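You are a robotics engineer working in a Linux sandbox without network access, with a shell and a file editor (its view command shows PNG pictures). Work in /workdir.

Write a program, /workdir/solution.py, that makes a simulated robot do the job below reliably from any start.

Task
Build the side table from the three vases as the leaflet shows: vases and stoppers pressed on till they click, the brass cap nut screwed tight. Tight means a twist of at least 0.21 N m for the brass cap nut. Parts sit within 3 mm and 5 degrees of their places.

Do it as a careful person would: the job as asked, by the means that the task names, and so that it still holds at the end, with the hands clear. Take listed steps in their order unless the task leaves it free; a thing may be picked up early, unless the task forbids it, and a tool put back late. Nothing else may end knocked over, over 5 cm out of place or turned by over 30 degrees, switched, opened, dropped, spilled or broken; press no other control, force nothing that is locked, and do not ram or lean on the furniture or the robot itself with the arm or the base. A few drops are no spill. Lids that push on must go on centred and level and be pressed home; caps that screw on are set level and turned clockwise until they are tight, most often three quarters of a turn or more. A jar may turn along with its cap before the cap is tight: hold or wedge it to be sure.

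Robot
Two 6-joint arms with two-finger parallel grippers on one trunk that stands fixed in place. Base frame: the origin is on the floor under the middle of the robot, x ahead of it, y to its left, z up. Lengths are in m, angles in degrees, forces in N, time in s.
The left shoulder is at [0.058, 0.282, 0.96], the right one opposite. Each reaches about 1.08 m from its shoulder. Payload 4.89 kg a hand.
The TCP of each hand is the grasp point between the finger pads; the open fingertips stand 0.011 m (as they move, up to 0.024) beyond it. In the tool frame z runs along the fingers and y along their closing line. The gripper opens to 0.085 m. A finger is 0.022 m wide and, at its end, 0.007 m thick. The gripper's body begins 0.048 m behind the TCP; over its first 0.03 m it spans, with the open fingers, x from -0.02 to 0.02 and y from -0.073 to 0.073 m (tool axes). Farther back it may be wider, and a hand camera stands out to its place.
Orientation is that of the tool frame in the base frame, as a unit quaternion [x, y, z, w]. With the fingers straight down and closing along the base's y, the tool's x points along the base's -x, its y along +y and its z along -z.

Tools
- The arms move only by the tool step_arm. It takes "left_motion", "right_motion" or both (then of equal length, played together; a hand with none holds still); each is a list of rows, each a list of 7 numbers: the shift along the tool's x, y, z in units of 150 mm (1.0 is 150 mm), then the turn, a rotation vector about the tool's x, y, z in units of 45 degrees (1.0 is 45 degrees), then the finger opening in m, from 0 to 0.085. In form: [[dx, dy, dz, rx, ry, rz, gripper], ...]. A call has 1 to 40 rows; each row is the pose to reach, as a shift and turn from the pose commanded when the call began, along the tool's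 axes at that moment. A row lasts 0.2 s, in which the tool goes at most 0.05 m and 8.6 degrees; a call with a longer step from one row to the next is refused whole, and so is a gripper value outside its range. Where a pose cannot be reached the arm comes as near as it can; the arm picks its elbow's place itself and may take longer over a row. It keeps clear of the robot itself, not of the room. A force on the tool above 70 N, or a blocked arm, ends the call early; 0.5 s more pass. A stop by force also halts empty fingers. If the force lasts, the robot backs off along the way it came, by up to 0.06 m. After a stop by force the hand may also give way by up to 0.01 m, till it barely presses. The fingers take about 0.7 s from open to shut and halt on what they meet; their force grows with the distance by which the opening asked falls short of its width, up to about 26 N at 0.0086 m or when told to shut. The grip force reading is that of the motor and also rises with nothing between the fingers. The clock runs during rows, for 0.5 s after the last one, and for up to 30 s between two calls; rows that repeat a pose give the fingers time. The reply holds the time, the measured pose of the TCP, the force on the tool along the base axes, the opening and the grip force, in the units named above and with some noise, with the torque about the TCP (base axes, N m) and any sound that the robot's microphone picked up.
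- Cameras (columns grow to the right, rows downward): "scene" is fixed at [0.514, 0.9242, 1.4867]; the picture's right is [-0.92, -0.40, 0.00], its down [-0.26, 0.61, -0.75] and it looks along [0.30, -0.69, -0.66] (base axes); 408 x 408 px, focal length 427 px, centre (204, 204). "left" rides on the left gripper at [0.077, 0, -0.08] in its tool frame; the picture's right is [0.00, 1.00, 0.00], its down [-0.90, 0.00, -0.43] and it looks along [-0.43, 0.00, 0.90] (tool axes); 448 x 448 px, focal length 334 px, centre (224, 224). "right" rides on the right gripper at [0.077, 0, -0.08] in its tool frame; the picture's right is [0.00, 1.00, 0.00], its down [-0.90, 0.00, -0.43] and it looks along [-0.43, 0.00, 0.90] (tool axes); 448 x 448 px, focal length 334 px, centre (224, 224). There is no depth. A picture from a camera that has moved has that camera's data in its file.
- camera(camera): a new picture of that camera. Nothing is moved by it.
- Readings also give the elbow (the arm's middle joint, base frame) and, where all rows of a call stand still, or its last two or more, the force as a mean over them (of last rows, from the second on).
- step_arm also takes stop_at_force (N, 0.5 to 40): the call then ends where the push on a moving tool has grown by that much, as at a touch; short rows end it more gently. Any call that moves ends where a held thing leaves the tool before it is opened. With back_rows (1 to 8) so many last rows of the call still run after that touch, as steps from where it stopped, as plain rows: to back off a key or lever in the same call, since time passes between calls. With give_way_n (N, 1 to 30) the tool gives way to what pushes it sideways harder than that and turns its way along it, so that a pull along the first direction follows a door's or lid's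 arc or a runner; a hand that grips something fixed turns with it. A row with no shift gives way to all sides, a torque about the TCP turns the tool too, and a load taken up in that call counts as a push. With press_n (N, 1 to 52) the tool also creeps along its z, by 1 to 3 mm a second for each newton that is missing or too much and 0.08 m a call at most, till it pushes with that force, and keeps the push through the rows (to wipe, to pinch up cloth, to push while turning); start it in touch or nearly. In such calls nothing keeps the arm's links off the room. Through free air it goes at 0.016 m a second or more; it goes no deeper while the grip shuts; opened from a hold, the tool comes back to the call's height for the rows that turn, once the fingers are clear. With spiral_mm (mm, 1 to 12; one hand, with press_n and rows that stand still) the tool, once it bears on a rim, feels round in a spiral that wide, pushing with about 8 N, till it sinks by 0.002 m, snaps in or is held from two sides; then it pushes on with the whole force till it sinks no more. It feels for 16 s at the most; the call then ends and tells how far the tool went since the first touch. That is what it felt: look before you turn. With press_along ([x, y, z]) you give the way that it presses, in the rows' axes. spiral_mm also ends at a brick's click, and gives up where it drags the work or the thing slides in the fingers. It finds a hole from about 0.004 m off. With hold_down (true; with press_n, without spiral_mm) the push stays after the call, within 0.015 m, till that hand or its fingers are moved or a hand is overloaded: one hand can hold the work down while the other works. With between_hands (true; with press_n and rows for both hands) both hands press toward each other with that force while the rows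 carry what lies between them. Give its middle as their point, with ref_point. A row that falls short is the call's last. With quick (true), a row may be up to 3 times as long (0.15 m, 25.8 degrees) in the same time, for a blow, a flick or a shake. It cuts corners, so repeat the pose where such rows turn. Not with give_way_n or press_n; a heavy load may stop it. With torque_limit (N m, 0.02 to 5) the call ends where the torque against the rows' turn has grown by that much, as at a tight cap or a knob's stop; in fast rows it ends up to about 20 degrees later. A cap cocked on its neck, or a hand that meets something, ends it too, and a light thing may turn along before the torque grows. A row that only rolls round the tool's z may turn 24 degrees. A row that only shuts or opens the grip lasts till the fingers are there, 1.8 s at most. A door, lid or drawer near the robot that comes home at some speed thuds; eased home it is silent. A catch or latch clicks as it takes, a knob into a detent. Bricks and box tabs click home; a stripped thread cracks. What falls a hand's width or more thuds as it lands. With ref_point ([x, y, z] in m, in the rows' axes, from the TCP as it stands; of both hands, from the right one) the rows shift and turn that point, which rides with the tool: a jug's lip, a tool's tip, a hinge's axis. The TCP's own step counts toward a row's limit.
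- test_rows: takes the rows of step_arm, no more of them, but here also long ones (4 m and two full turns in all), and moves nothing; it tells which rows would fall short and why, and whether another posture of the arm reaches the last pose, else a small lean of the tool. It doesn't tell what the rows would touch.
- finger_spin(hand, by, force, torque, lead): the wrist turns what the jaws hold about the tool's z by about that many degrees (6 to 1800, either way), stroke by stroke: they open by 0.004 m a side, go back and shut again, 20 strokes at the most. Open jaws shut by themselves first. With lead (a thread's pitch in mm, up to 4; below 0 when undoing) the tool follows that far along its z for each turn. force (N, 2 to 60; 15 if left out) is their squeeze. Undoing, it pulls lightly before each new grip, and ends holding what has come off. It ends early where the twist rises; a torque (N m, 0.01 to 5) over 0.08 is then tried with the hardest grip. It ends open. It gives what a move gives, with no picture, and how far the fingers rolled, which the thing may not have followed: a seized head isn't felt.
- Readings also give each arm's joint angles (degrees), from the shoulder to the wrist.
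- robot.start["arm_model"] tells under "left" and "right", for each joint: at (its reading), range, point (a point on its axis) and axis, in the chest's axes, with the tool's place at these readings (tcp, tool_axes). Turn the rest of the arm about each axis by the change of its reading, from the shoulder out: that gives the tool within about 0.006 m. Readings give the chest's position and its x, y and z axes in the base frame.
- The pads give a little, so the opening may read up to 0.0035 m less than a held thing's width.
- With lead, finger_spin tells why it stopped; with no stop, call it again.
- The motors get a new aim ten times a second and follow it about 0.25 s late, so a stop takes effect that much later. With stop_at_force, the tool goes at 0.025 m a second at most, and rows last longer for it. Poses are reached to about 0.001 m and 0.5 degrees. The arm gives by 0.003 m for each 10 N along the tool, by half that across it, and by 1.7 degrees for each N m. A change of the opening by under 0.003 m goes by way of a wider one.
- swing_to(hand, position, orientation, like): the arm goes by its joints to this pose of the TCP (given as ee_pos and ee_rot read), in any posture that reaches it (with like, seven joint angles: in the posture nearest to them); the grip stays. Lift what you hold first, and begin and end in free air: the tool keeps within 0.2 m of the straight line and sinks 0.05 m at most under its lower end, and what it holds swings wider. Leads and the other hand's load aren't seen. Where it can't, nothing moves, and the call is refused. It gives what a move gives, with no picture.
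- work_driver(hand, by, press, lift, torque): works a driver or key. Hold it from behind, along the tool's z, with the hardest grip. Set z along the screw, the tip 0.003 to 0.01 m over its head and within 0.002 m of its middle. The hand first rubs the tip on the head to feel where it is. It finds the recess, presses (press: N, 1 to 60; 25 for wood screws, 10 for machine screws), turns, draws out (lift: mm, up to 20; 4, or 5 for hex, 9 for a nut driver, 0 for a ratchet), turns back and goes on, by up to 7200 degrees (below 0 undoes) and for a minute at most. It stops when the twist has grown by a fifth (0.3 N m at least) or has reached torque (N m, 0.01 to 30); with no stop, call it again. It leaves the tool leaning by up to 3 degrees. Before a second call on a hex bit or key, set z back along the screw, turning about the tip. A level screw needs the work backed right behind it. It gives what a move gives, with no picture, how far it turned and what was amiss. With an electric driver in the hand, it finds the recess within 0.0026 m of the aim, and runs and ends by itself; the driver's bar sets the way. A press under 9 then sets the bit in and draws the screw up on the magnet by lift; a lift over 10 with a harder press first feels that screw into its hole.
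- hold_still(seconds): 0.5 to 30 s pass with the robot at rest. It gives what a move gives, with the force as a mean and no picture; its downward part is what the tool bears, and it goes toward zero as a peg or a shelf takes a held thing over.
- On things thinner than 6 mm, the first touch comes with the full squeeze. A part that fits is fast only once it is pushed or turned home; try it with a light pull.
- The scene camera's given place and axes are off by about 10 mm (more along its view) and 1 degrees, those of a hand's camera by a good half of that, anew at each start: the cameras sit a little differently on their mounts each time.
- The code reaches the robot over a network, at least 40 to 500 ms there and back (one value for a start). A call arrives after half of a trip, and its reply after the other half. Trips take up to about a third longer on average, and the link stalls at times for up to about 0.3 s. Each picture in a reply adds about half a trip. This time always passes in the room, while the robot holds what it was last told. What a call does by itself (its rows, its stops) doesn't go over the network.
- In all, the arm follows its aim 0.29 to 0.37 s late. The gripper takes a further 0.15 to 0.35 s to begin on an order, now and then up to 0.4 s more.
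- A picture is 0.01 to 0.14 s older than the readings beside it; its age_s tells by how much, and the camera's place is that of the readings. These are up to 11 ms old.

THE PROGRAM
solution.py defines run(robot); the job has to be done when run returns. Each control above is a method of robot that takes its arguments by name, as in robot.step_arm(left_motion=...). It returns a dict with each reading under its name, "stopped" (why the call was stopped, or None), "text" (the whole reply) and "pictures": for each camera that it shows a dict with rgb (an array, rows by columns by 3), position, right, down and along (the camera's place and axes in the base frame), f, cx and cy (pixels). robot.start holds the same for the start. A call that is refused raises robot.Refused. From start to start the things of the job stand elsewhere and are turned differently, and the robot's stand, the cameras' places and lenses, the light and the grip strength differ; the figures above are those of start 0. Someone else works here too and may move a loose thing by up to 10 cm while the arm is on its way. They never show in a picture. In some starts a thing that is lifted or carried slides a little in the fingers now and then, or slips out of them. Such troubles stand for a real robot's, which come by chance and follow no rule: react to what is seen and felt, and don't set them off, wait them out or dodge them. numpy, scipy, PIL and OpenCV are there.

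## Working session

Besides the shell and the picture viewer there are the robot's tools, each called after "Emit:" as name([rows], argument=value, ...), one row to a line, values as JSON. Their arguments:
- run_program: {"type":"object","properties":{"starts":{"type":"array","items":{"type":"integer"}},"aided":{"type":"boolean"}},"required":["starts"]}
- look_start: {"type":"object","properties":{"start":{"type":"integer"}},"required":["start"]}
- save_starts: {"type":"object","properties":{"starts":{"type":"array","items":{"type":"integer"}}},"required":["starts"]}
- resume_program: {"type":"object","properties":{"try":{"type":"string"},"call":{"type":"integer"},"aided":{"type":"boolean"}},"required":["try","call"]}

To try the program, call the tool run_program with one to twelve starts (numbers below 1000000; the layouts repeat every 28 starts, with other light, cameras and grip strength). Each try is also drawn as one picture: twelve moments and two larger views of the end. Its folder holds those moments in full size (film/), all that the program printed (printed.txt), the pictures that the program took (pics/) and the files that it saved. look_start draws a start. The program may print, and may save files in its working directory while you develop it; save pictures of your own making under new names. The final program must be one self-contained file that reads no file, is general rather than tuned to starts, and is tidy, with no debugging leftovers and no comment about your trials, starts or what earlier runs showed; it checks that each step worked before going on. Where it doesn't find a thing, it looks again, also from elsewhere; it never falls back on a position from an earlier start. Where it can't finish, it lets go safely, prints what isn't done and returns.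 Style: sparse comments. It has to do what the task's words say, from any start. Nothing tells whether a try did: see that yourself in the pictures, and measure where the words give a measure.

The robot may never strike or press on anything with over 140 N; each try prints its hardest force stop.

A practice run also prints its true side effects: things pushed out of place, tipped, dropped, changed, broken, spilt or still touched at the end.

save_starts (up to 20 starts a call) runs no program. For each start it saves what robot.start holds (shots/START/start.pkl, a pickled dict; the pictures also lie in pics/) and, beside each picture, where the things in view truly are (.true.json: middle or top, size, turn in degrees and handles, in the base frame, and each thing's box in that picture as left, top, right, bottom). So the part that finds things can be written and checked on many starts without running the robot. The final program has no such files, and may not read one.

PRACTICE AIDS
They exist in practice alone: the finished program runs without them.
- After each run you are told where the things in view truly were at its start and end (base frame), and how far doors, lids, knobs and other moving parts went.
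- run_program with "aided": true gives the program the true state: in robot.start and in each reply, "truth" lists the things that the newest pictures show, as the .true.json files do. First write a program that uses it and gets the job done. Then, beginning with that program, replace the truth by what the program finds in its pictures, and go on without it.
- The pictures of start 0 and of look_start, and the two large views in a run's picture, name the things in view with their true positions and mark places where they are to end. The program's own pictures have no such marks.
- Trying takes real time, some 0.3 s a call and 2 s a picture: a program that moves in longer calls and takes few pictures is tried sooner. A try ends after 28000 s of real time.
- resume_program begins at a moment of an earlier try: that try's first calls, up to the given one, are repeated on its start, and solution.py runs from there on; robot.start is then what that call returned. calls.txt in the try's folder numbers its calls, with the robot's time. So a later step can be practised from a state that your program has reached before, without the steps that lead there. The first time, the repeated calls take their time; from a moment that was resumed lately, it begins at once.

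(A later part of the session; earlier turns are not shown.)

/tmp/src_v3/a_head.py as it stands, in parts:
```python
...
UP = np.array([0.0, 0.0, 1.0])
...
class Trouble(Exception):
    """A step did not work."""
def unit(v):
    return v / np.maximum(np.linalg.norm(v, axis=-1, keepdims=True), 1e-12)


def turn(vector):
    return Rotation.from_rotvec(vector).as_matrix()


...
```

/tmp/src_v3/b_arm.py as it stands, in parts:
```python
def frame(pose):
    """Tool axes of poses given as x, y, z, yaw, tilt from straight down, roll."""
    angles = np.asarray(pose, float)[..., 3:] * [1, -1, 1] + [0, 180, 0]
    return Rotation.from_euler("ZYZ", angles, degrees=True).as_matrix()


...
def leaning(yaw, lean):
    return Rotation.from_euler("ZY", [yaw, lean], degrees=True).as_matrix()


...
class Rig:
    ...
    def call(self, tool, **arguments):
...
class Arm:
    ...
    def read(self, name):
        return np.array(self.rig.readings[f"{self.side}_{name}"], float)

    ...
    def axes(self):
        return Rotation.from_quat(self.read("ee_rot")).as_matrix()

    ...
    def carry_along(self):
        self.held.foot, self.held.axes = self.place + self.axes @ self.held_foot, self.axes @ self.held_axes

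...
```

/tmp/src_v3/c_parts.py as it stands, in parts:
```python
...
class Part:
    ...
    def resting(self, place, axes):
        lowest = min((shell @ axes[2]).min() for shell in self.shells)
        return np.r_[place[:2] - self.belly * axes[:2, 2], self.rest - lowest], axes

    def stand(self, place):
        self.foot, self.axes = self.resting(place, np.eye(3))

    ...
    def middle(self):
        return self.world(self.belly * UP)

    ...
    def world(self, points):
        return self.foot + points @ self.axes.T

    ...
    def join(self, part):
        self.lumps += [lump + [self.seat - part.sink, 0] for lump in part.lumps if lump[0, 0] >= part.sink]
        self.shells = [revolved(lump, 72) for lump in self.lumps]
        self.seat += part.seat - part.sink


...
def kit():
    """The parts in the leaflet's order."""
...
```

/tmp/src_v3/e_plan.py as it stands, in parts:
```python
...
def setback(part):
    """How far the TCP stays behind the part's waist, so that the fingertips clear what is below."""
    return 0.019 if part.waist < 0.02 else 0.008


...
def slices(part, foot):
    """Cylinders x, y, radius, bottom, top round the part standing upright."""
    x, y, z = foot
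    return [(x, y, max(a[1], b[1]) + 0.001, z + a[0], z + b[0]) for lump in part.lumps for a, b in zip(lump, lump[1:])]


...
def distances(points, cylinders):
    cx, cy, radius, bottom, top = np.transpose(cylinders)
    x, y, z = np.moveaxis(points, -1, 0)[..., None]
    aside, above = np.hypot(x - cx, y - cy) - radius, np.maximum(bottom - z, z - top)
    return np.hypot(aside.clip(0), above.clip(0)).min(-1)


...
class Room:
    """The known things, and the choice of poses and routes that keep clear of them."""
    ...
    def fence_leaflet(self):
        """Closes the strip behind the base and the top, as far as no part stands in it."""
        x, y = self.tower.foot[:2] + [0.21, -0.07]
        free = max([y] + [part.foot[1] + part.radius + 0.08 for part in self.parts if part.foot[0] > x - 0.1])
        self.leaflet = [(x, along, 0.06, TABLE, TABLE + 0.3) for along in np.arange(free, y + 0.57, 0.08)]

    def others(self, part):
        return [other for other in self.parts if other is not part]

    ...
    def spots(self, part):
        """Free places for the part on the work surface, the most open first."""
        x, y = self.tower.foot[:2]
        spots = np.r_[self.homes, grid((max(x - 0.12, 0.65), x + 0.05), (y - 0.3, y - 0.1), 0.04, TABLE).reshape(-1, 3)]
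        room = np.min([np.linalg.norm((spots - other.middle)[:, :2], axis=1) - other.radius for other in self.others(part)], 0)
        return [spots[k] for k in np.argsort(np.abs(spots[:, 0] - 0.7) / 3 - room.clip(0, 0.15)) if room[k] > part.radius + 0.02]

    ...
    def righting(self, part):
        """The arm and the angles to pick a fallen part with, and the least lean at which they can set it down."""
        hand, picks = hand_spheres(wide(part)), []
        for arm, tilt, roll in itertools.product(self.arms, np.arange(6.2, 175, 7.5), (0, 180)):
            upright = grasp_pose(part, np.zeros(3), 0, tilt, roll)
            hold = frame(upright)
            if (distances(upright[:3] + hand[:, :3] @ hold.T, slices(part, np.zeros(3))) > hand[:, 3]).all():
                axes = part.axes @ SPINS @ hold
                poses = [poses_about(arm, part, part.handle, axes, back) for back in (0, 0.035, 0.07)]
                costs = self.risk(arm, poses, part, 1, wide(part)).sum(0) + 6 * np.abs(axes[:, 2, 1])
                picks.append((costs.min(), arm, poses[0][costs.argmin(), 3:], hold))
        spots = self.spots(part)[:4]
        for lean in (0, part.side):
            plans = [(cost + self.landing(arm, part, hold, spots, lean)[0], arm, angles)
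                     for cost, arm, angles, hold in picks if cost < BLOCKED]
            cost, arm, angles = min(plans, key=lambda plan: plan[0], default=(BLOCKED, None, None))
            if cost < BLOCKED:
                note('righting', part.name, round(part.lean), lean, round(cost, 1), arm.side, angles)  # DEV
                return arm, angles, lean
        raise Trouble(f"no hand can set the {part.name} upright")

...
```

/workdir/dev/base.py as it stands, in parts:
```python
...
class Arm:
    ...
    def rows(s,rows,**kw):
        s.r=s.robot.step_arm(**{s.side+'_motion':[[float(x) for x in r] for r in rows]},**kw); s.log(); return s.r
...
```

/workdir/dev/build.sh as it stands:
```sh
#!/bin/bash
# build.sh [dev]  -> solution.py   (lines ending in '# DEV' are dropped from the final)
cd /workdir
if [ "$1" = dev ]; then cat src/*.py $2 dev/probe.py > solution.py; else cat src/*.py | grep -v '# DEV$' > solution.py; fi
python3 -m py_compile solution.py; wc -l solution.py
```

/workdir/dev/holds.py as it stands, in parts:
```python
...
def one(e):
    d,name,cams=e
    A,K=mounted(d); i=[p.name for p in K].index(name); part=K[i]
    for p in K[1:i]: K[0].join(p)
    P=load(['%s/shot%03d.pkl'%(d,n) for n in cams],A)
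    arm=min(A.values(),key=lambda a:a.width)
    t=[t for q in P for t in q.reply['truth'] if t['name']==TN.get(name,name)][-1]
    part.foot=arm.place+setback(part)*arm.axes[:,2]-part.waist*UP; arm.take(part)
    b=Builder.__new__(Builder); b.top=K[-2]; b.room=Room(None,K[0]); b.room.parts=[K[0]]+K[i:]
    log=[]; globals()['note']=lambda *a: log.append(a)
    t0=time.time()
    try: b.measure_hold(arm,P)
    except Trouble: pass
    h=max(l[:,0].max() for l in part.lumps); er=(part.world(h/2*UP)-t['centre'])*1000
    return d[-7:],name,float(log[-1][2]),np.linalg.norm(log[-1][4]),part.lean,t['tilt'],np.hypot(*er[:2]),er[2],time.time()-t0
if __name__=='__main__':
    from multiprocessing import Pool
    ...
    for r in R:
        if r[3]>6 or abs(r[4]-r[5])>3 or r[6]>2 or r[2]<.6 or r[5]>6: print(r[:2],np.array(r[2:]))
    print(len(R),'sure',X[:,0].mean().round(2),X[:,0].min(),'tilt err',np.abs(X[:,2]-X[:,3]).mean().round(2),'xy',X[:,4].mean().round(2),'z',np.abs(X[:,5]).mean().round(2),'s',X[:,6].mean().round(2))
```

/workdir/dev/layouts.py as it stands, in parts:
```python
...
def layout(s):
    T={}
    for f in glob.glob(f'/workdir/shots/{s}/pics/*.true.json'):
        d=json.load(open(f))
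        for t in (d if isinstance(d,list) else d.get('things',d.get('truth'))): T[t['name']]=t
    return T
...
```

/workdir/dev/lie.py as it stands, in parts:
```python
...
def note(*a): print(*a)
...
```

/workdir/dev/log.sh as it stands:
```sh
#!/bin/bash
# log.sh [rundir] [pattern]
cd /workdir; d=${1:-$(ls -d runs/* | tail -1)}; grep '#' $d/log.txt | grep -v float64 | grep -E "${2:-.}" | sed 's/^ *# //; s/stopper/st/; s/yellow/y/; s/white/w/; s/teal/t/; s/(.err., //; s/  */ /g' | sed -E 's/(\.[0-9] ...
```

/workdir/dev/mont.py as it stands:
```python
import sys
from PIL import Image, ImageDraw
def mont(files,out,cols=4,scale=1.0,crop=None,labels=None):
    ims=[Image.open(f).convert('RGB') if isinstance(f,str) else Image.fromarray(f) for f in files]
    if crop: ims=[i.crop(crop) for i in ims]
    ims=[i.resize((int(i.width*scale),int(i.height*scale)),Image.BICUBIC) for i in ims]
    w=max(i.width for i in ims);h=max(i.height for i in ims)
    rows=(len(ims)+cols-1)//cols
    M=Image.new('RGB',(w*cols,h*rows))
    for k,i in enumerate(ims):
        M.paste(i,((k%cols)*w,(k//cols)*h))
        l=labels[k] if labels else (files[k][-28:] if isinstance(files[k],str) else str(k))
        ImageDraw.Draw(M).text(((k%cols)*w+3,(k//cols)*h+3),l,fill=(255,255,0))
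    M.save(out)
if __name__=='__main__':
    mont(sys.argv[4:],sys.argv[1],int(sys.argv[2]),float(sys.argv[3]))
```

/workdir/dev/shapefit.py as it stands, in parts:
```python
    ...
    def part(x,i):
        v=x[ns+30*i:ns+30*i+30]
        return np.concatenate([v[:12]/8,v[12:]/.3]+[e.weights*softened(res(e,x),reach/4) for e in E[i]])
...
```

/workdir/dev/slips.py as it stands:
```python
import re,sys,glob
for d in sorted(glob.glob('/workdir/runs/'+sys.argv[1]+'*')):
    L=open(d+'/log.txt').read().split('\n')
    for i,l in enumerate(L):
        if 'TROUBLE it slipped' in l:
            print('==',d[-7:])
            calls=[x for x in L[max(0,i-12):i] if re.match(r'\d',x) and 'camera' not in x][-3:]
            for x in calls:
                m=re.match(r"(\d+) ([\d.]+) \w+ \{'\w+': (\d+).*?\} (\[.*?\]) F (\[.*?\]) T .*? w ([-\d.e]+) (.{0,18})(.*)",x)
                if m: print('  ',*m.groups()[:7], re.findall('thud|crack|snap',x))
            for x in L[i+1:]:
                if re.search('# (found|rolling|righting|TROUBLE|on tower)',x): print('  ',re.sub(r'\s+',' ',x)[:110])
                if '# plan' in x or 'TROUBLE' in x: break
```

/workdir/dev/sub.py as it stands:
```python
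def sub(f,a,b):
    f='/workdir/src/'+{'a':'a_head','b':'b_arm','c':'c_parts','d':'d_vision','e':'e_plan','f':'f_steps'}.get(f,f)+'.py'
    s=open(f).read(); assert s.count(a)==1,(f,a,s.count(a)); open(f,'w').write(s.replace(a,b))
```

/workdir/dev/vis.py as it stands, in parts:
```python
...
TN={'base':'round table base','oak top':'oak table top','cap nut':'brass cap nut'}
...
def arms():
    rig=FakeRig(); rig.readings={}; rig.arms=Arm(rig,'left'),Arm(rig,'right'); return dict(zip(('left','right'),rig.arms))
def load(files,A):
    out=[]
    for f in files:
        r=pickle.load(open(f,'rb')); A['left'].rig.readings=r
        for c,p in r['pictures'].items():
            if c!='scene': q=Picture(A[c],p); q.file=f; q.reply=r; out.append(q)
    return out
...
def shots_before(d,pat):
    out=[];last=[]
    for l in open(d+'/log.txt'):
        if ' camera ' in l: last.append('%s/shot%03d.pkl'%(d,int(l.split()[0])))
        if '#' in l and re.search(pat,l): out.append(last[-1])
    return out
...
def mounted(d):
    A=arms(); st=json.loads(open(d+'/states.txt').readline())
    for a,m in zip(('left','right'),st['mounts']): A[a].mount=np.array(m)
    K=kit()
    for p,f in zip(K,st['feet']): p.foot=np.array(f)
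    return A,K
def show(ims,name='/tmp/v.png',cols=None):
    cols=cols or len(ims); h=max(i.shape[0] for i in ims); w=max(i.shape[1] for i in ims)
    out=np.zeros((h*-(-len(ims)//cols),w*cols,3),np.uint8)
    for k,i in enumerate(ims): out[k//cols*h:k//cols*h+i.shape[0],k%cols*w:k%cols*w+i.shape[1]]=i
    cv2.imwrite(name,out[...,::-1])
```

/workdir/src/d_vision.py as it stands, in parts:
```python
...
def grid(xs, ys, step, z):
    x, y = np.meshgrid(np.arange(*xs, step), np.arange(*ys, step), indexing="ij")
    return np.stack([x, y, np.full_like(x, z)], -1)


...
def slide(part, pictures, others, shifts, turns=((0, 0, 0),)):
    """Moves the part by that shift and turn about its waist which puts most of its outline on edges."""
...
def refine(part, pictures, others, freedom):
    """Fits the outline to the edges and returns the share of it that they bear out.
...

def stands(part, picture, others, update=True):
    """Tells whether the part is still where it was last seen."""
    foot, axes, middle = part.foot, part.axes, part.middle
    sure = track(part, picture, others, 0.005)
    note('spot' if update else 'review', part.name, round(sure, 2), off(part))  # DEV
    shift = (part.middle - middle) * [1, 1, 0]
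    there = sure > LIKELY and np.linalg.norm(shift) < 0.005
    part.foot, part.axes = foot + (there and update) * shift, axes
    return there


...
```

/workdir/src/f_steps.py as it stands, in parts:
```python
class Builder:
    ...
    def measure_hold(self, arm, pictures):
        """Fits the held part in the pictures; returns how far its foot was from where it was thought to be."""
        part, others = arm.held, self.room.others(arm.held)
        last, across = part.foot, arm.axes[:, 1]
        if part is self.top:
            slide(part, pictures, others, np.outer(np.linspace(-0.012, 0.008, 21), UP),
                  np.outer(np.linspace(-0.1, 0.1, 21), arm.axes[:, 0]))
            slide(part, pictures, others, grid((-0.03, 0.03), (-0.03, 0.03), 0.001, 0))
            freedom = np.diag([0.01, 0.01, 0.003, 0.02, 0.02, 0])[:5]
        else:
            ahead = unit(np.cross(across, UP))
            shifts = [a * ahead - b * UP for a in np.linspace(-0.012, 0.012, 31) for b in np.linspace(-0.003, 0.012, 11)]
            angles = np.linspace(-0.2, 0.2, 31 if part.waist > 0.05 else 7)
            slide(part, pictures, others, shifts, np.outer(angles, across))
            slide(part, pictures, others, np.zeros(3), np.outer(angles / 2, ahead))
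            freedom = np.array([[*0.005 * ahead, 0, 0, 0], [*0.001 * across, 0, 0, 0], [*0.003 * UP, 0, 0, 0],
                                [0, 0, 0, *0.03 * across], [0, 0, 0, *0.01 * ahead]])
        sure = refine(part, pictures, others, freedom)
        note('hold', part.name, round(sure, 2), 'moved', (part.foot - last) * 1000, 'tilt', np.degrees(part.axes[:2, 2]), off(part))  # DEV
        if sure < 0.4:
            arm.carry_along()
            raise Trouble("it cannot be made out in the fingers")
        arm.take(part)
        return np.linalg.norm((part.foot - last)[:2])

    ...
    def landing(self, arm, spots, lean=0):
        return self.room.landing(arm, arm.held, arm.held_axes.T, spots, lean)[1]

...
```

```bash
cd /workdir && python3 - <<'E'
exec(open('dev/sub.py').read())
sub('f','''        last, across = part.foot, arm.axes[:, 1]
        if part is self.top:
            slide(part, pictures, others, np.outer(np.linspace(-0.012, 0.008, 21), UP),
                  np.outer(np.linspace(-0.1, 0.1, 21), arm.axes[:, 0]))
            slide(part, pictures, others, grid((-0.03, 0.03), (-0.03, 0.03), 0.001, 0))
            freedom = np.diag([0.01, 0.01, 0.003, 0.02, 0.02, 0])[:5]
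        else:
            ahead = unit(np.cross(across, UP))
            shifts = [a * ahead - b * UP for a in np.linspace(-0.012, 0.012, 31) for b in np.linspace(-0.003, 0.012, 11)]
            angles = np.linspace(-0.2, 0.2, 31 if part.waist > 0.05 else 7)
            slide(part, pictures, others, shifts, np.outer(angles, across))
            slide(part, pictures, others, np.zeros(3), np.outer(angles / 2, ahead))
            freedom = np.array([[*0.005 * ahead, 0, 0, 0], [*0.001 * across, 0, 0, 0], [*0.003 * UP, 0, 0, 0],
                                [0, 0, 0, *0.03 * across], [0, 0, 0, *0.01 * ahead]])
        sure = refine(part, pictures, others, freedom)
''','''        last = part.foot
        if part is self.top:
            slide(part, pictures, others, np.outer(np.linspace(-0.012, 0.008, 21), UP),
                  np.outer(np.linspace(-0.1, 0.1, 21), arm.axes[:, 0]))
            slide(part, pictures, others, grid((-0.03, 0.03), (-0.03, 0.03), 0.001, 0))
            sure = refine(part, pictures, others, np.diag([0.01, 0.01, 0.003, 0.02, 0.02, 0])[:5])
        else:
            sure = pinched(part, pictures, others, arm.axes[:, 1])
''')
sub('d','''def stands(part, picture, others, update=True):''','''def pinched(part, pictures, others, across):
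    """Fits a part that may have slid or pivoted between pads that close along across."""
    ahead, waist, upright, fits = unit(np.cross(across, UP)), part.world(part.waist * UP), part.axes, []
    shifts = [a * ahead - b * UP for a in np.linspace(-0.016, 0.016, 41) for b in np.linspace(-0.003, 0.018, 15)]
    angles = np.linspace(-0.2, 0.2, 31 if part.waist > 0.05 else 7)
    freedom = np.array([[*0.005 * ahead, 0, 0, 0], [*0.001 * across, 0, 0, 0], [*0.003 * UP, 0, 0, 0],
                        [0, 0, 0, *0.03 * across], [0, 0, 0, *0.01 * ahead]])
    for pitch in (0, -0.4, 0.4):
        part.axes = turn(pitch * across) @ upright
        part.foot = waist - part.waist * part.axes[:, 2]
        slide(part, pictures, others, shifts, np.outer(angles, across))
        slide(part, pictures, others, np.zeros(3), np.outer(angles / 2, ahead))
        fits.append((refine(part, pictures, others, freedom) - abs(pitch) / 8, part.foot, part.axes))
    note('pitches', [round(float(fit[0]), 2) for fit in fits])  # DEV
    sure, part.foot, part.axes = max(fits, key=lambda fit: fit[0])
    return sure


def stands(part, picture, others, update=True):''')
s=open('dev/holds.py').read().replace("time.time()-t0\n","log[-2][1][0]-max(log[-2][1][1:])\n").replace("or r[5]>6:","or r[5]>6 or r[8]<.1:")
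open('dev/holds.py','w').write(s)
E
time python3 dev/holds.py '032*';  python3 dev/holds.py '026*'
```

```text
('tart211', 'white vase') [0.86 0.92 0.43 0.   0.23 0.5  0.09]
('tart217', 'white stopper') [ 0.82 11.71 19.43 19.    0.5   1.93 -0.12]
81 sure 0.87 0.74 tilt err 0.57 xy 0.71 z 0.73 s 0.25
('_start0', 'white vase') [0.82 1.46 0.56 0.   0.76 0.28 0.05]
('start19', 'white vase') [0.68 6.49 3.27 3.   0.45 1.57 0.18]
('start19', 'white stopper') [0.78 6.26 1.42 0.   1.07 1.46 0.22]
('start24', 'white vase') [0.81 1.94 0.68 0.   0.33 1.4  0.04]
('start27', 'teal stopper') [ 0.94  2.83  4.72  5.    0.82 -0.23  0.06]
79 sure 0.85 0.68 tilt err 0.54 xy 0.65 z 0.75 s 0.24
real	0m50.975s
user	1m19.356s
sys	0m11.826s
```

```bash
cd /workdir && cat > dev/drops.py <<'E'
SHORT = 1
_play, _travel, _dropped = Arm.play, Builder.travel, set()
def _t(self, arm, goal):
    global _rng
    if '_rng' not in globals(): _rng = np.random.default_rng(int(abs(self.left.mount[0]) * 1e9))
    arm.drop = 0
    if arm.held and arm.held is not self.top and arm.held.name not in _dropped:
        _dropped.add(arm.held.name)
        if _rng.random() < 0.5: arm.drop = int(_rng.integers(1, 9))
    return _travel(self, arm, goal)
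def _p(self, rows, **options):
    k, self.drop = getattr(self, 'drop', 0), 0
    if not k or not self.held: return _play(self, rows, **options)
    motion = [[*map(float, row), float(self.held.girth + 0.008) * (i >= k - 2)] for i, row in enumerate(rows[:k + 2])]
    self.rig.call("step_arm", **{f"{self.side}_motion": motion})
    note('DROP', self.held.name, k)
    self.carry_along(); self.held = None
    raise Trouble("it slipped out of the fingers (test)")
Arm.play, Builder.travel = _p, _t
E
dev/build.sh dev dev/drops.py
```

```text
1527 solution.py
```

Emit:
run_program(starts=[220,221,222,223,224,225,226,227,228,229,230,231], aided=true)

```text
start 220: the program ran to its end; ended at 290 s after 131 calls; force stops 0; side effects: none; picture: runs/033_start220/film.png
truly, at the start (base frame, m): round table base middle [0.783, 0.233, 0.763], turned -97.0 degrees; oak table top middle [0.75, 0.5, 0.796], turned -90.0 degrees; white vase middle [0.887, 0.032, 0.806], turned -77.0 degrees; white stopper middle [0.743, -0.067, 0.762], turned -82.0 degrees; teal vase middle [0.914, -0.117, 0.799], turned -164.0 degrees; teal stopper middle [0.629, 0.034, 0.762], turned -88.0 degrees; yellow vase middle [0.723, 0.045, 0.792], turned -80.0 degrees; yellow stopper middle [0.684, -0.166, 0.764], turned -109.0 degrees; brass cap nut middle [0.663, -0.066, 0.748], turned 125.0 degrees
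truly, at the end (base frame, m): round table base middle [0.784, 0.232, 0.763], turned -97.0 degrees; oak table top middle [0.75, 0.5, 0.796], turned -90.0 degrees; white vase middle [0.784, 0.232, 0.834], turned -63.0 degrees; white stopper middle [0.744, -0.014, 0.765], turned 95.0 degrees; teal vase middle [0.914, -0.117, 0.799], turned -164.0 degrees; teal stopper middle [0.629, 0.034, 0.762], turned -88.0 degrees; yellow vase middle [0.723, 0.045, 0.792], turned -81.0 degrees; yellow stopper middle [0.684, -0.166, 0.764], turned -109.0 degrees; brass cap nut middle [0.663, -0.066, 0.748], turned 125.0 degrees
white stopper: it slipped out of the fingers (test)
white stopper: no hand can set the white stopper upright
white stopper: no hand can set the white stopper upright
white stopper: no hand can set the white stopper upright
white stopper: no hand can set the white stopper upright
white stopper: no hand can set the white stopper upright
Stopped: gave up on the white stopper. Not fitted: white stopper, teal vase, teal stopper, yellow vase, yellow stopper, oak top, cap nut.

start 221: the program ran to its end; ended at 354 s after 133 calls; force stops 0; side effects: none; picture: runs/033_start221/film.png
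truly, at the start (base frame, m): round table base middle [0.752, 0.197, 0.763], turned -86.0 degrees; oak table top middle [0.75, 0.5, 0.796], turned -90.0 degrees; white vase middle [0.961, 0.058, 0.806], turned 125.0 degrees; white stopper middle [0.805, 0.01, 0.762], turned -56.0 degrees; teal vase middle [0.921, -0.12, 0.799], turned 23.0 degrees; teal stopper middle [0.67, -0.075, 0.762], turned 171.0 degrees; yellow vase middle [0.703, -0.185, 0.792], turned 173.0 degrees; yellow stopper middle [0.719, 0.044, 0.764], turned -9.0 degrees; brass cap nut middle [0.603, -0.116, 0.748], turned -134.0 degrees; leaflet middle [0.994, 0.389, 0.887], turned -85.0 degrees
truly, at the end (base frame, m): round table base middle [0.752, 0.197, 0.763], turned -86.0 degrees; oak table top middle [0.75, 0.5, 0.796], turned -90.0 degrees; white vase middle [0.752, 0.197, 0.834], turned 138.0 degrees; white stopper middle [0.749, -0.045, 0.762], turned -37.0 degrees; teal vase middle [0.921, -0.12, 0.799], turned 23.0 degrees; teal stopper middle [0.67, -0.075, 0.762], turned 171.0 degrees
white stopper: it slipped out of the fingers (test)
white stopper: no hand can set the white stopper upright
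white stopper: no hand can set the white stopper upright
white stopper: no hand can set the white stopper upright
white stopper: no hand can set the white stopper upright
white stopper: no hand can set the white stopper upright
Stopped: gave up on the white stopper. Not fitted: white stopper, teal vase, teal stopper, yellow vase, yellow stopper, oak top, cap nut.

start 222: the program ran to its end; ended at 895 s after 186 calls; force stops 0; side effects: vt stopper1 on the floor; picture: runs/033_start222/film.png
truly, at the start (base frame, m): round table base middle [0.77, 0.129, 0.763], turned -84.0 degrees; oak table top middle [0.75, 0.4, 0.796], turned -90.0 degrees; white vase middle [0.943, -0.087, 0.806], turned -106.0 degrees; white stopper middle [0.625, -0.093, 0.762], turned -94.0 degrees; teal vase middle [0.895, -0.239, 0.799], turned -55.0 degrees; teal stopper middle [0.75, -0.216, 0.762], turned -145.0 degrees; yellow vase middle [0.755, -0.1, 0.792], turned -93.0 degrees; yellow stopper middle [0.625, -0.18, 0.764], turned -90.0 degrees; brass cap nut middle [0.656, -0.267, 0.748], turned -117.0 degrees; leaflet middle [0.973, 0.26, 0.887], turned -90.0 degrees
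truly, at the end (base frame, m): round table base middle [0.77, 0.129, 0.763], turned -84.0 degrees; oak table top middle [0.75, 0.4, 0.796], turned -90.0 degrees; white vase middle [0.77, 0.129, 0.834], turned -89.0 degrees; white stopper middle [-0.1, -0.688, 0.02], turned -56.0 degrees; teal vase middle [0.895, -0.239, 0.799], turned -55.0 degrees; teal stopper middle [0.75, -0.216, 0.762], turned -145.0 degrees; yellow vase middle [0.755, -0.1, 0.792], turned -93.0 degrees; brass cap nut middle [0.656, -0.267, 0.748], turned -117.0 degrees
white stopper: it slipped out of the fingers (test)
white stopper: the white stopper is nowhere to be seen
white stopper: the white stopper is nowhere to be seen
white stopper: the white stopper is nowhere to be seen
white stopper: the white stopper is nowhere to be seen
white stopper: the white stopper is nowhere to be seen
Stopped: gave up on the white stopper. Not fitted: white stopper, teal vase, teal stopper, yellow vase, yellow stopper, oak top, cap nut.

start 223: the program ran to its end; ended at 422 s after 119 calls; force stops 0; side effects: none; picture: runs/033_start223/film.png
truly, at the start (base frame, m): round table base middle [0.753, 0.21, 0.763], turned -95.0 degrees; oak table top middle [0.75, 0.5, 0.796], turned -90.0 degrees; white vase middle [0.861, 0.0, 0.806], turned -89.0 degrees; white stopper middle [0.746, -0.074, 0.762], turned -93.0 degrees; teal vase middle [0.991, -0.148, 0.799], turned -130.0 degrees; teal stopper middle [0.861, -0.125, 0.762], turned -23.0 degrees; yellow vase middle [0.697, 0.023, 0.792], turned 84.0 degrees; yellow stopper middle [0.592, 0.012, 0.764], turned -99.0 degrees; brass cap nut middle [0.652, -0.168, 0.748], turned -140.0 degrees
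truly, at the end (base frame, m): round table base middle [0.753, 0.21, 0.763], turned -95.0 degrees; oak table top middle [0.75, 0.5, 0.796], turned -90.0 degrees; white vase middle [0.931, 0.081, 0.789], turned -95.0 degrees; white stopper middle [0.746, -0.074, 0.762], turned -93.0 degrees; teal vase middle [0.991, -0.148, 0.799], turned -130.0 degrees; teal stopper middle [0.861, -0.125, 0.762], turned -23.0 degrees; yellow vase middle [0.697, 0.023, 0.792], turned 84.0 degrees
white vase: it is not where it was
white vase: it slipped out of the fingers
white vase: the left arm has no clear route
white vase: the left arm has no clear route
white vase: the left arm has no clear route
white vase: the left arm has no clear route
Stopped: gave up on the white vase. Not fitted: white vase, white stopper, teal vase, teal stopper, yellow vase, yellow stopper, oak top, cap nut.

start 224: the program ran to its end; ended at 340 s after 132 calls; force stops 0; side effects: none; picture: runs/033_start224/film.png
truly, at the start (base frame, m): round table base middle [0.822, 0.285, 0.763], turned -102.0 degrees; oak table top middle [0.75, 0.55, 0.796], turned -90.0 degrees; white vase middle [0.882, 0.056, 0.806], turned -89.0 degrees; white stopper middle [0.64, 0.049, 0.762], turned -59.0 degrees; teal vase middle [0.853, -0.084, 0.799], turned 159.0 degrees; teal stopper middle [0.732, -0.081, 0.762], turned 115.0 degrees; yellow vase middle [0.751, 0.089, 0.792], turned -8.0 degrees; yellow stopper middle [0.644, -0.047, 0.764], turned 60.0 degrees; brass cap nut middle [0.658, 0.134, 0.748], turned -55.0 degrees
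truly, at the end (base frame, m): round table base middle [0.822, 0.285, 0.763], turned -102.0 degrees; oak table top middle [0.75, 0.55, 0.796], turned -90.0 degrees; white vase middle [0.822, 0.285, 0.834], turned -74.0 degrees; white stopper middle [0.691, 0.007, 0.76], turned 160.0 degrees; teal vase middle [0.853, -0.084, 0.799], turned 159.0 degrees; teal stopper middle [0.732, -0.081, 0.762], turned 115.0 degrees; yellow vase middle [0.751, 0.089, 0.792], turned -8.0 degrees; yellow stopper middle [0.644, -0.047, 0.764], turned 60.0 degrees; brass cap nut middle [0.658, 0.134, 0.748], turned -55.0 degrees
white stopper: it slipped out of the fingers (test)
white stopper: no hand can set the white stopper upright
white stopper: no hand can set the white stopper upright
white stopper: no hand can set the white stopper upright
white stopper: no hand can set the white stopper upright
white stopper: no hand can set the white stopper upright
Stopped: gave up on the white stopper. Not fitted: white stopper, teal vase, teal stopper, yellow vase, yellow stopper, oak top, cap nut.

start 225: the program ran to its end; ended at 940 s after 429 calls; force stops 0; side effects: none; picture: runs/033_start225/film.png
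truly, at the start (base frame, m): round table base middle [0.814, 0.074, 0.763], turned -81.0 degrees; oak table top middle [0.75, 0.35, 0.796], turned -90.0 degrees; white vase middle [0.855, -0.119, 0.806], turned -93.0 degrees; white stopper middle [0.633, -0.267, 0.762], turned -35.0 degrees; teal vase middle [0.951, -0.273, 0.799], turned 118.0 degrees; teal stopper middle [0.73, -0.231, 0.762], turned 149.0 degrees; yellow vase middle [0.735, -0.115, 0.792], turned -90.0 degrees; yellow stopper middle [0.831, -0.256, 0.764], turned 33.0 degrees; brass cap nut middle [0.65, -0.155, 0.748], turned 43.0 degrees
truly, at the end (base frame, m): round table base middle [0.813, 0.072, 0.763], turned -81.0 degrees; oak table top middle [0.812, 0.072, 1.163], turned -115.0 degrees; white vase middle [0.813, 0.072, 0.834], turned -82.0 degrees; white stopper middle [0.813, 0.072, 0.908], turned -21.0 degrees; teal vase middle [0.813, 0.072, 0.971], turned 147.0 degrees; teal stopper middle [0.813, 0.072, 1.037], turned 169.0 degrees; yellow vase middle [0.813, 0.072, 1.094], turned -76.0 degrees; yellow stopper middle [0.813, 0.072, 1.155], turned 58.0 degrees; brass cap nut middle [0.813, 0.072, 1.185], turned -134.0 degrees
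white stopper: it slipped out of the fingers (test)
teal vase: it is not where it was
teal vase: it slipped out of the fingers (test)
yellow stopper: it slipped out of the fingers
The side table is built.

start 226: the program ran to its end; ended at 1010 s after 383 calls; force stops 0; side effects: none; picture: runs/033_start226/film.png
truly, at the start (base frame, m): round table base middle [0.794, 0.219, 0.763], turned -86.0 degrees; oak table top middle [0.75, 0.5, 0.796], turned -90.0 degrees; white vase middle [0.929, 0.021, 0.806], turned -76.0 degrees; white stopper middle [0.645, -0.055, 0.762], turned -124.0 degrees; teal vase middle [0.914, -0.145, 0.799], turned 43.0 degrees; teal stopper middle [0.743, -0.086, 0.762], turned 78.0 degrees; yellow vase middle [0.763, 0.04, 0.792], turned -90.0 degrees; yellow stopper middle [0.649, -0.188, 0.764], turned 6.0 degrees; brass cap nut middle [0.645, 0.066, 0.748], turned 119.0 degrees; leaflet middle [1.014, 0.367, 0.887], turned -87.0 degrees
truly, at the end (base frame, m): round table base middle [0.793, 0.218, 0.763], turned -86.0 degrees; oak table top middle [0.794, 0.219, 1.163], turned -106.0 degrees; white vase middle [0.793, 0.218, 0.834], turned -66.0 degrees; white stopper middle [0.793, 0.218, 0.908], turned -21.0 degrees; teal vase middle [0.793, 0.218, 0.971], turned 66.0 degrees; yellow stopper middle [0.793, 0.218, 1.155], turned 38.0 degrees; brass cap nut middle [0.793, 0.218, 1.185], turned -108.0 degrees
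white stopper: it slipped out of the fingers (test)
teal vase: it slipped out of the fingers (test)
The side table is built.

start 227: the program ran to its end; ended at 666 s after 322 calls; force stops 0; side effects: none; picture: runs/033_start227/film.png
truly, at the start (base frame, m): round table base middle [0.859, 0.177, 0.763], turned -88.0 degrees; oak table top middle [0.8, 0.45, 0.796], turned -90.0 degrees; white vase middle [0.986, -0.015, 0.806], turned -107.0 degrees; white stopper middle [0.793, -0.135, 0.762], turned -116.0 degrees; teal vase middle [0.938, -0.188, 0.799], turned -117.0 degrees; teal stopper middle [0.798, -0.227, 0.762], turned 167.0 degrees; yellow vase middle [0.677, -0.035, 0.792], turned -17.0 degrees; yellow stopper middle [0.698, -0.155, 0.764], turned -178.0 degrees; brass cap nut middle [0.704, 0.17, 0.748], turned -111.0 degrees
truly, at the end (base frame, m): round table base middle [0.858, 0.178, 0.763], turned -88.0 degrees; oak table top middle [0.858, 0.177, 1.163], turned -109.0 degrees; white vase middle [0.858, 0.178, 0.834], turned -95.0 degrees; yellow vase middle [0.858, 0.178, 1.094], turned 4.0 degrees; yellow stopper middle [0.858, 0.178, 1.155], turned -152.0 degrees; brass cap nut middle [0.858, 0.178, 1.185], turned 54.0 degrees
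white stopper: it slipped out of the fingers (test)
teal vase: it slipped out of the fingers (test)
The side table is built.

start 228: the program ran to its end; ended at 434 s after 154 calls; force stops 0; side effects: none; picture: runs/033_start228/film.png
truly, at the start (base frame, m): round table base middle [0.814, 0.13, 0.763], turned -75.0 degrees; oak table top middle [0.75, 0.4, 0.796], turned -90.0 degrees; white vase middle [0.86, -0.075, 0.806], turned -96.0 degrees; white stopper middle [0.729, -0.18, 0.762], turned -70.0 degrees; teal vase middle [0.998, -0.206, 0.799], turned 167.0 degrees; teal stopper middle [0.818, -0.268, 0.762], turned -151.0 degrees; yellow vase middle [0.735, -0.065, 0.792], turned -90.0 degrees; yellow stopper middle [0.646, -0.174, 0.764], turned 26.0 degrees; brass cap nut middle [0.847, -0.179, 0.748], turned -26.0 degrees; leaflet middle [1.028, 0.297, 0.887], turned -90.0 degrees
truly, at the end (base frame, m): round table base middle [0.814, 0.13, 0.763], turned -75.0 degrees; oak table top middle [0.75, 0.4, 0.796], turned -90.0 degrees; white vase middle [0.814, 0.13, 0.834], turned -84.0 degrees; white stopper middle [0.729, -0.182, 0.762], turned 30.0 degrees; teal vase middle [0.998, -0.206, 0.799], turned 167.0 degrees; teal stopper middle [0.818, -0.268, 0.762], turned -151.0 degrees; yellow vase middle [0.736, -0.065, 0.792], turned -89.0 degrees; yellow stopper middle [0.646, -0.174, 0.764], turned 26.0 degrees; brass cap nut middle [0.847, -0.179, 0.748], turned -26.0 degrees
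white stopper: it slipped out of the fingers (test)
white stopper: no hand can set the white stopper upright
white stopper: no hand can set the white stopper upright
white stopper: no hand can set the white stopper upright
white stopper: no hand can set the white stopper upright
white stopper: no hand can set the white stopper upright
Stopped: gave up on the white stopper. Not fitted: white stopper, teal vase, teal stopper, yellow vase, yellow stopper, oak top, cap nut.

start 229: the program ran to its end; ended at 811 s after 398 calls; force stops 0; side effects: none; picture: runs/033_start229/film.png
truly, at the start (base frame, m): round table base middle [0.772, 0.217, 0.763], turned -81.0 degrees; oak table top middle [0.75, 0.5, 0.796], turned -90.0 degrees; white vase middle [0.975, 0.01, 0.806], turned 178.0 degrees; white stopper middle [0.769, -0.084, 0.762], turned 23.0 degrees; teal vase middle [0.928, -0.125, 0.799], turned -88.0 degrees; teal stopper middle [0.667, -0.176, 0.762], turned 153.0 degrees; yellow vase middle [0.747, 0.033, 0.792], turned -98.0 degrees; yellow stopper middle [0.607, 0.23, 0.764], turned 92.0 degrees; brass cap nut middle [0.643, -0.032, 0.748], turned 135.0 degrees
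truly, at the end (base frame, m): round table base middle [0.772, 0.218, 0.763], turned -81.0 degrees; oak table top middle [0.772, 0.218, 1.163], turned -106.0 degrees; white vase middle [0.772, 0.218, 0.834], turned -165.0 degrees; white stopper middle [0.772, 0.218, 0.908], turned 50.0 degrees; teal vase middle [0.772, 0.218, 0.971], turned -63.0 degrees; teal stopper middle [0.772, 0.218, 1.037], turned -175.0 degrees; yellow vase middle [0.772, 0.218, 1.094], turned -84.0 degrees; yellow stopper middle [0.772, 0.218, 1.155], turned 87.0 degrees; brass cap nut middle [0.772, 0.218, 1.185], turned -72.0 degrees
white stopper: it slipped out of the fingers (test)
teal vase: it slipped out of the fingers (test)
teal vase: it slipped out of the fingers
teal vase: it slipped out of the fingers
yellow vase: it slipped out of the fingers
The side table is built.

start 230: the program ran to its end; ended at 737 s after 170 calls; force stops 0; side effects: vt stopper1 on the floor; picture: runs/033_start230/film.png
truly, at the start (base frame, m): round table base middle [0.808, 0.081, 0.763], turned -90.0 degrees; oak table top middle [0.75, 0.35, 0.796], turned -90.0 degrees; white vase middle [0.961, -0.123, 0.806], turned -102.0 degrees; white stopper middle [0.657, -0.282, 0.762], turned -56.0 degrees; teal vase middle [0.855, -0.288, 0.799], turned -87.0 degrees; teal stopper middle [0.739, -0.242, 0.762], turned -94.0 degrees; yellow vase middle [0.739, -0.122, 0.792], turned -87.0 degrees; yellow stopper middle [0.635, -0.145, 0.764], turned 79.0 degrees; brass cap nut middle [0.861, -0.155, 0.748], turned 175.0 degrees; leaflet middle [1.006, 0.196, 0.887], turned -92.0 degrees
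truly, at the end (base frame, m): round table base middle [0.808, 0.081, 0.763], turned -90.0 degrees; oak table top middle [0.75, 0.35, 0.796], turned -90.0 degrees; white stopper middle [0.566, -0.297, 0.022], turned -59.0 degrees; teal vase middle [0.855, -0.288, 0.799], turned -87.0 degrees
white stopper: it slipped out of the fingers (test)
white stopper: the white stopper is nowhere to be seen
white stopper: the white stopper is nowhere to be seen
white stopper: the white stopper is nowhere to be seen
white stopper: the white stopper is nowhere to be seen
white stopper: the white stopper is nowhere to be seen
Stopped: gave up on the white stopper. Not fitted: white stopper, teal vase, teal stopper, yellow vase, yellow stopper, oak top, cap nut.

start 231: the program ran to its end; ended at 855 s after 366 calls; force stops 0; side effects: none; picture: runs/033_start231/film.png
truly, at the start (base frame, m): round table base middle [0.807, 0.063, 0.763], turned -87.0 degrees; oak table top middle [0.8, 0.35, 0.796], turned -90.0 degrees; white vase middle [0.967, -0.134, 0.806], turned -91.0 degrees; white stopper middle [0.805, -0.218, 0.762], turned -107.0 degrees; teal vase middle [0.955, -0.267, 0.799], turned 107.0 degrees; teal stopper middle [0.772, -0.344, 0.762], turned -173.0 degrees; yellow vase middle [0.787, -0.121, 0.792], turned -91.0 degrees; yellow stopper middle [0.704, -0.328, 0.764], turned -91.0 degrees; brass cap nut middle [0.705, -0.202, 0.748], turned -113.0 degrees
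truly, at the end (base frame, m): round table base middle [0.807, 0.062, 0.763], turned -88.0 degrees; oak table top middle [0.807, 0.063, 1.163], turned -116.0 degrees; white vase middle [0.807, 0.062, 0.834], turned -76.0 degrees; white stopper middle [0.807, 0.062, 0.908], turned -96.0 degrees; teal vase middle [0.807, 0.062, 0.971], turned 129.0 degrees; teal stopper middle [0.807, 0.062, 1.037], turned -139.0 degrees; yellow vase middle [0.807, 0.062, 1.094], turned -79.0 degrees; yellow stopper middle [0.807, 0.062, 1.155], turned -67.0 degrees; brass cap nut middle [0.807, 0.062, 1.185], turned 66.0 degrees
white stopper: it slipped out of the fingers (test)
teal vase: it slipped out of the fingers (test)
The side table is built.
```

```bash
cd /workdir; python3 dev/slips.py 033 | grep -v '\[\]$' | cut -c1-120; grep -h DROP runs/033_start225/log.txt; dev/log.sh runs/033_start223 "rolling|found" 150
```

```text
== tart220
    # found white stopper 127 ('err', [0.1, 0.7, -0.4], 127, 95.0)
    # TROUBLE no hand can set the white stopper upright
== tart221
    # found white stopper 177 ('err', [-0.5, -0.0, 0.4], 180, -37.0)
    # TROUBLE no hand can set the white stopper upright
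== tart222
   80 197.5 5 [0.6211, -0.0882, 0.9197] [0.1, 0.1, -0.5] 0.0663  {'heard': 'thud'} ['thud']
    # TROUBLE the white stopper is nowhere to be seen
== tart223
    # found white vase 106 ('err', [-0.9, -0.9, 1.0], 106, -95.0)
    # rolling white vase 106 9 55.3 left [26.726 35. 45. ]
    # TROUBLE the left arm has no clear route
== tart224
    # found white stopper 144 ('err', [-0.2, -1.0, 0.7], 144, 160.0)
    # TROUBLE no hand can set the white stopper upright
== tart225
    # found white stopper 145 ('err', [-0.3, 0.2, 0.1], 144, 100.0)
    # righting white stopper 145 47 7.3 right [ 70.0241 -41.3634 -5.2255]
    # found white stopper 46 ('err', [-0.7, 0.4, 0.6], 47, 117.0)
    # righting white stopper 46 0 5.7 left [ -86.3214 9.8187 -190.8042]
    # found white stopper 0 ('err', [-0.7, -0.5, 0.5], 0, -49.0)
== tart225
    # found teal vase 0 ('err', [0.2, 0.1, -0.2], 0, 122.0)
== tart225
   317 704.4 18 [0.789, -0.1258, 1.0053] [1.8, -1.3, -0.7] 0.0 stopped in row 11  ['thud']
    # found yellow stopper 0 ('err', [0.4, -0.5, 0.5], 0, 40.0)
== tart226
    # found white stopper 33 ('err', [-1.4, -0.3, 4.0], 144, -19.0)
    # righting white stopper 33 0 10.0 left [ -59.4958 18.2598 -113.8042]
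    # found white stopper 178 ('err', [0.1, -0.5, 0.7], 180, 47.0)
    # righting white stopper 178 47 12.4 right [ -9.0189 76.7916 -178.0567]
    # found white stopper 46 ('err', [0.6, 0.5, 1.3], 47, -55.0)
    # righting white stopper 46 0 5.9 left [ 39.8579 -10.4661 15.3596]
    # found white stopper 0 ('err', [-0.3, 0.1, 0.5], 0, -44.0)
== tart226
    # found teal vase 0 ('err', [-0.1, 0.2, -0.2], 0, 42.0)
== tart227
    # found white stopper 0 ('err', [0.0, 0.1, 0.5], 0, -116.0)
== tart227
    # found teal vase 106 ('err', [-0.4, -0.4, 0.5], 105, -3.0)
    # rolling teal vase 106 41 2.2 right [30.1634 35. 0. ]
    # found teal vase 0 ('err', [0.1, 0.3, -0.2], 0, -124.0)
== tart228
    # found white stopper 144 ('err', [0.4, -0.8, 0.3], 144, 93.0)
    # TROUBLE no hand can set the white stopper upright
== tart229
    # found white stopper 0 ('err', [-0.4, 0.2, 0.5], 0, 32.0)
== tart229
    # found teal vase 0 ('err', [-0.8, 0.5, -0.2], 0, -85.0)
== tart229
   146 305.2 17 [0.8462, -0.0584, 1.0267] [0.6, -0.5, -1.2] 0.0 stopped in row 10  ['thud']
    # found teal vase 105 ('err', [0.3, 0.3, -1.1], 106, -149.0)
    # rolling teal vase 105 -46 2.2 right [ 5.5661 35. 0. ]
    # found teal vase 0 ('err', [-0.0, 0.2, -0.2], 0, -93.0)
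== tart229
    # found teal vase 0 ('err', [-0.1, -0.1, -0.2], 0, -90.0)
== tart229
    # found yellow vase 0 ('err', [0.4, 0.4, -0.4], 0, -98.0)
== tart230
    # TROUBLE the white stopper is nowhere to be seen
== tart231
    # found white stopper 143 ('err', [-1.2, 0.3, 0.6], 144, 10.0)
    # found yellow vase 0 ('err', [-0.4, 0.3, -0.4], 0, -93.0)
    # righting white stopper 143 47 11.1 right [ 81.1542 -56.2958 11.1281]
    # found white stopper 46 ('err', [-0.2, 0.5, 0.5], 47, -81.0)
    # righting white stopper 46 0 6.0 right [ 5.2547 -10.3286 -13.6963]
    # found white stopper 0 ('err', [-0.6, -0.5, 0.5], 0, -102.0)
== tart231
    # found teal vase 0 ('err', [0.0, 0.1, -0.2], 0, 106.0)
   # DROP white stopper 3
   # DROP teal vase 1
found w vase 0 [0.3, 0.3, 0.0], 0, -90.0)
found w vase 106 [-0.9, -0.9, 1.0], 106, -95.0)
rolling w vase 106 9 55.3 left [26.726 35. 45. ]
found w vase 106 [-0.8, -0.6, 0.9], 106, -95.0)
rolling w vase 106 8 55.3 left [26.748 35. 45. ]
found w vase 106 [-0.9, -0.7, 0.8], 106, -95.0)
rolling w vase 106 9 55.3 left [26.7402 35. 45. ]
found w vase 106 [-0.8, -0.8, 0.8], 106, -95.0)
rolling w vase 106 9 55.3 left [26.7313 35. 45. ]
```

```bash
cd /workdir && python3 - <<'E'
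exec(open('dev/vis.py').read())
ims=[]
for s in (220,221,224,228,223,226):
    d='runs/033_start%d'%s
    A,K=mounted(d)
    f=shots_before(d,'found white stopper' if s!=223 else 'found white vase')
    ims+=[(p.rgb*255).astype(np.uint8) for p in load([f[0 if s!=223 else -1]],A)]
show(ims,cols=3)
E
```

```text
(no output)
```

View /tmp/v.png

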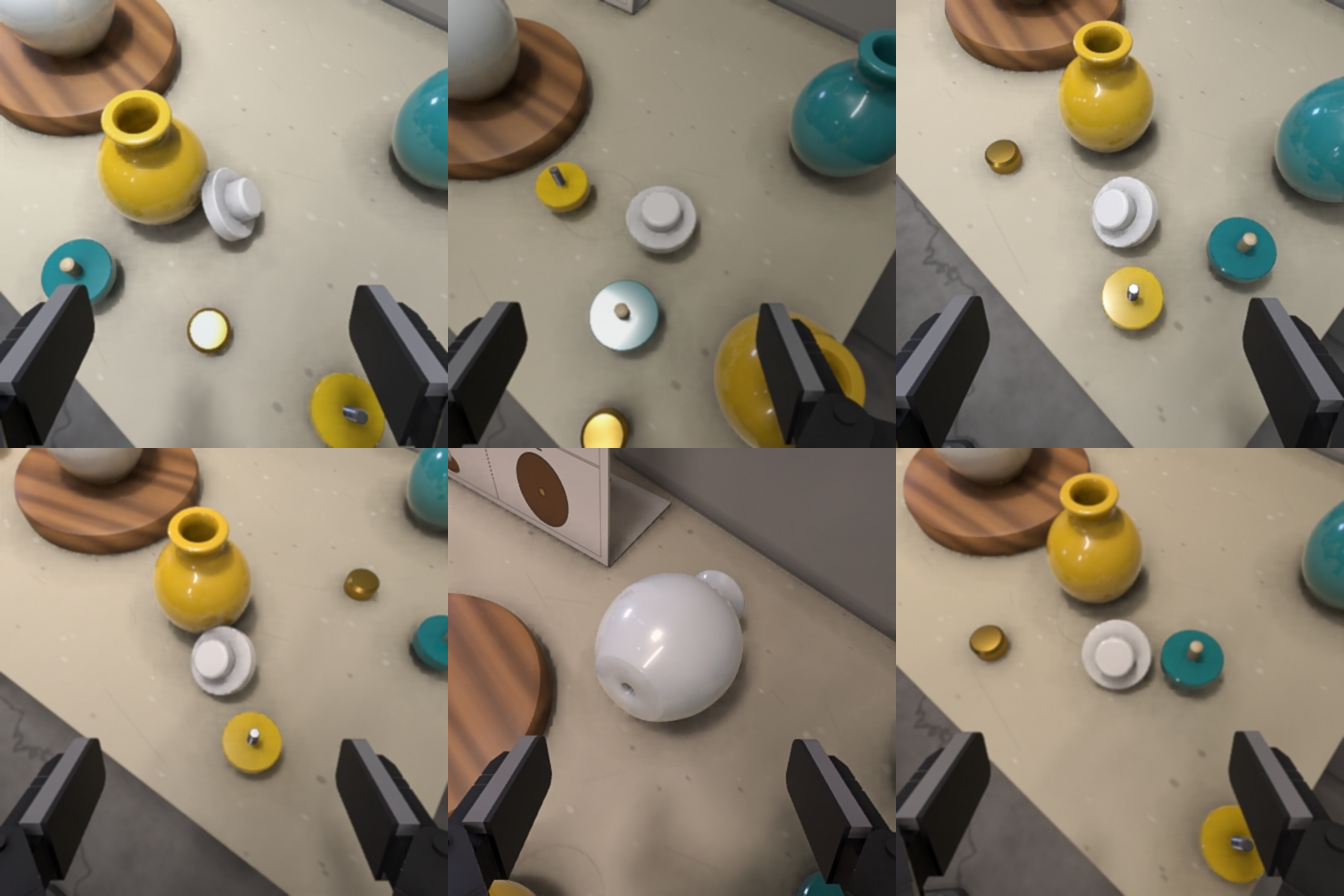

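```bash
cd /workdir && cat > dev/right2.py <<'E'
import os; os.environ['OMP_NUM_THREADS']='1'; os.environ['OPENBLAS_NUM_THREADS']='1'
exec(open('/workdir/dev/vis.py').read())
import warnings; warnings.simplefilter('ignore')
def scene(k,idx=None,leans=(47,144,144,180)):
    rng=np.random.default_rng(k); T=layout(k%28); K=kit()
    for p in K: p.stand(np.array(T[TN.get(p.name,p.name)]['centre']))
    A=arms(); r=A['left'].rig.readings
    for a in A.values():
        r.update({a.side+'_ee_pos':[.52,.05+.55*a.sign,1.15],a.side+'_ee_rot':[0,1,0,0],a.side+'_grip_width':.085,a.side+'_joint angles':[0,0,0,90,90,90,0]})
    R=Room(tuple(A.values()),K[0]); R.parts=list(K); R.homes=[p.foot for p in K if p.side]; R.fence_leaflet()
    i=idx or rng.choice([2,2,4,6]); part=K[i]
    for p in K[1:i]: K[0].join(p); R.parts.remove(p)
    lean=rng.choice(leans); home=part.foot
    while True:
        part.foot,part.axes=part.resting(home+rng.normal(0,.04,3),leaning(rng.uniform(0,360),lean))
        pts=np.concatenate([part.world(s) for s in part.shells])
        if part.middle[0]>.58 and part.middle[1]>np.min(R.homes,0)[1]-.02 and distances(pts,[c for o in R.others(part) for c in slices(o,o.foot)]).min()>0: break
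    return R,part
def one(k):
    R,part=scene(k); seq=[round(part.lean)]; t=time.time()
    for _ in range(4):
        try: arm,angles,lean=R.righting(part)
        except Trouble: seq.append('X'); break
        seq.append(round(lean))
        if lean==0: break
        axes=frame(np.r_[UP,angles]); hold=part.axes.T@axes
        pose=R.landing(arm,part,hold,R.spots(part)[:NS],lean)[1]
        ax=frame(pose)@hold.T; yaw=np.degrees(np.arctan2(ax[1,2],ax[0,2]))
        part.foot,part.axes=part.resting(pose[:3]+setback(part)*frame(pose)[:,2],leaning(yaw,part.side if lean<90 else 144))
    return tuple(seq),time.time()-t
NS=4
if __name__=='__main__':
    from multiprocessing import Pool; import collections
    out=Pool(2).map(one,range(int(sys.argv[1])))
    print(sorted(collections.Counter(o[0] for o in out).items(),key=str),np.mean([o[1] for o in out]), [k for k,o in enumerate(out) if o[0][-1]])
E
time python3 dev/right2.py 84
```

```text
[((144, 'X'), 12), ((144, 0), 3), ((144, 47, 0), 12), ((144, 50, 0), 9), ((144, 53, 0), 11), ((180, 'X'), 16), ((180, 47, 0), 5), ((180, 50, 0), 2), ((180, 53, 0), 1), ((47, 'X'), 1), ((47, 0), 12)] 1.2497066117468334 [1, 4, 6, 9, 10, 11, 12, 13, 17, 18, 20, 27, 31, 35, 37, 41, 46, 50, 51, 56, 63, 64, 66, 69, 72, 73, 74, 76, 82]
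real	0m54.955s
user	1m31.903s
sys	0m14.634s
```

```bash
cd /workdir && cp src/e_plan.py /tmp/e_plan_keep.py && python3 - <<'E'
exec(open('dev/sub.py').read())
sub('e','''        for lean in (0, part.side):
''','''        for lean in (0, part.side, 72, 144):
''')
E
python3 dev/right2.py 84; sed -i 's/spots = self.spots(part)\[:4\]/spots = self.spots(part)[:12]/' src/e_plan.py; sed -i 's/^NS=4/NS=12/' dev/right2.py;  python3 dev/right2.py 84
```

```text
[((144, 'X'), 2), ((144, 0), 3), ((144, 47, 0), 12), ((144, 50, 0), 9), ((144, 53, 0), 11), ((144, 72, 0), 9), ((144, 72, 47, 47, 47), 1), ((180, 47, 0), 5), ((180, 50, 0), 2), ((180, 53, 0), 1), ((180, 72, 0), 15), ((180, 72, 47, 47, 47), 1), ((47, 'X'), 1), ((47, 0), 12)] 2.107040967260088 [9, 11, 20, 37, 69]
[((144, 'X'), 2), ((144, 0), 3), ((144, 47, 0), 12), ((144, 50, 0), 9), ((144, 53, 0), 12), ((144, 72, 0), 9), ((180, 47, 0), 6), ((180, 50, 0), 3), ((180, 53, 0), 4), ((180, 72, 0), 11), ((47, 'X'), 1), ((47, 0), 12)] 3.717950185139974 [11, 20, 69]
```

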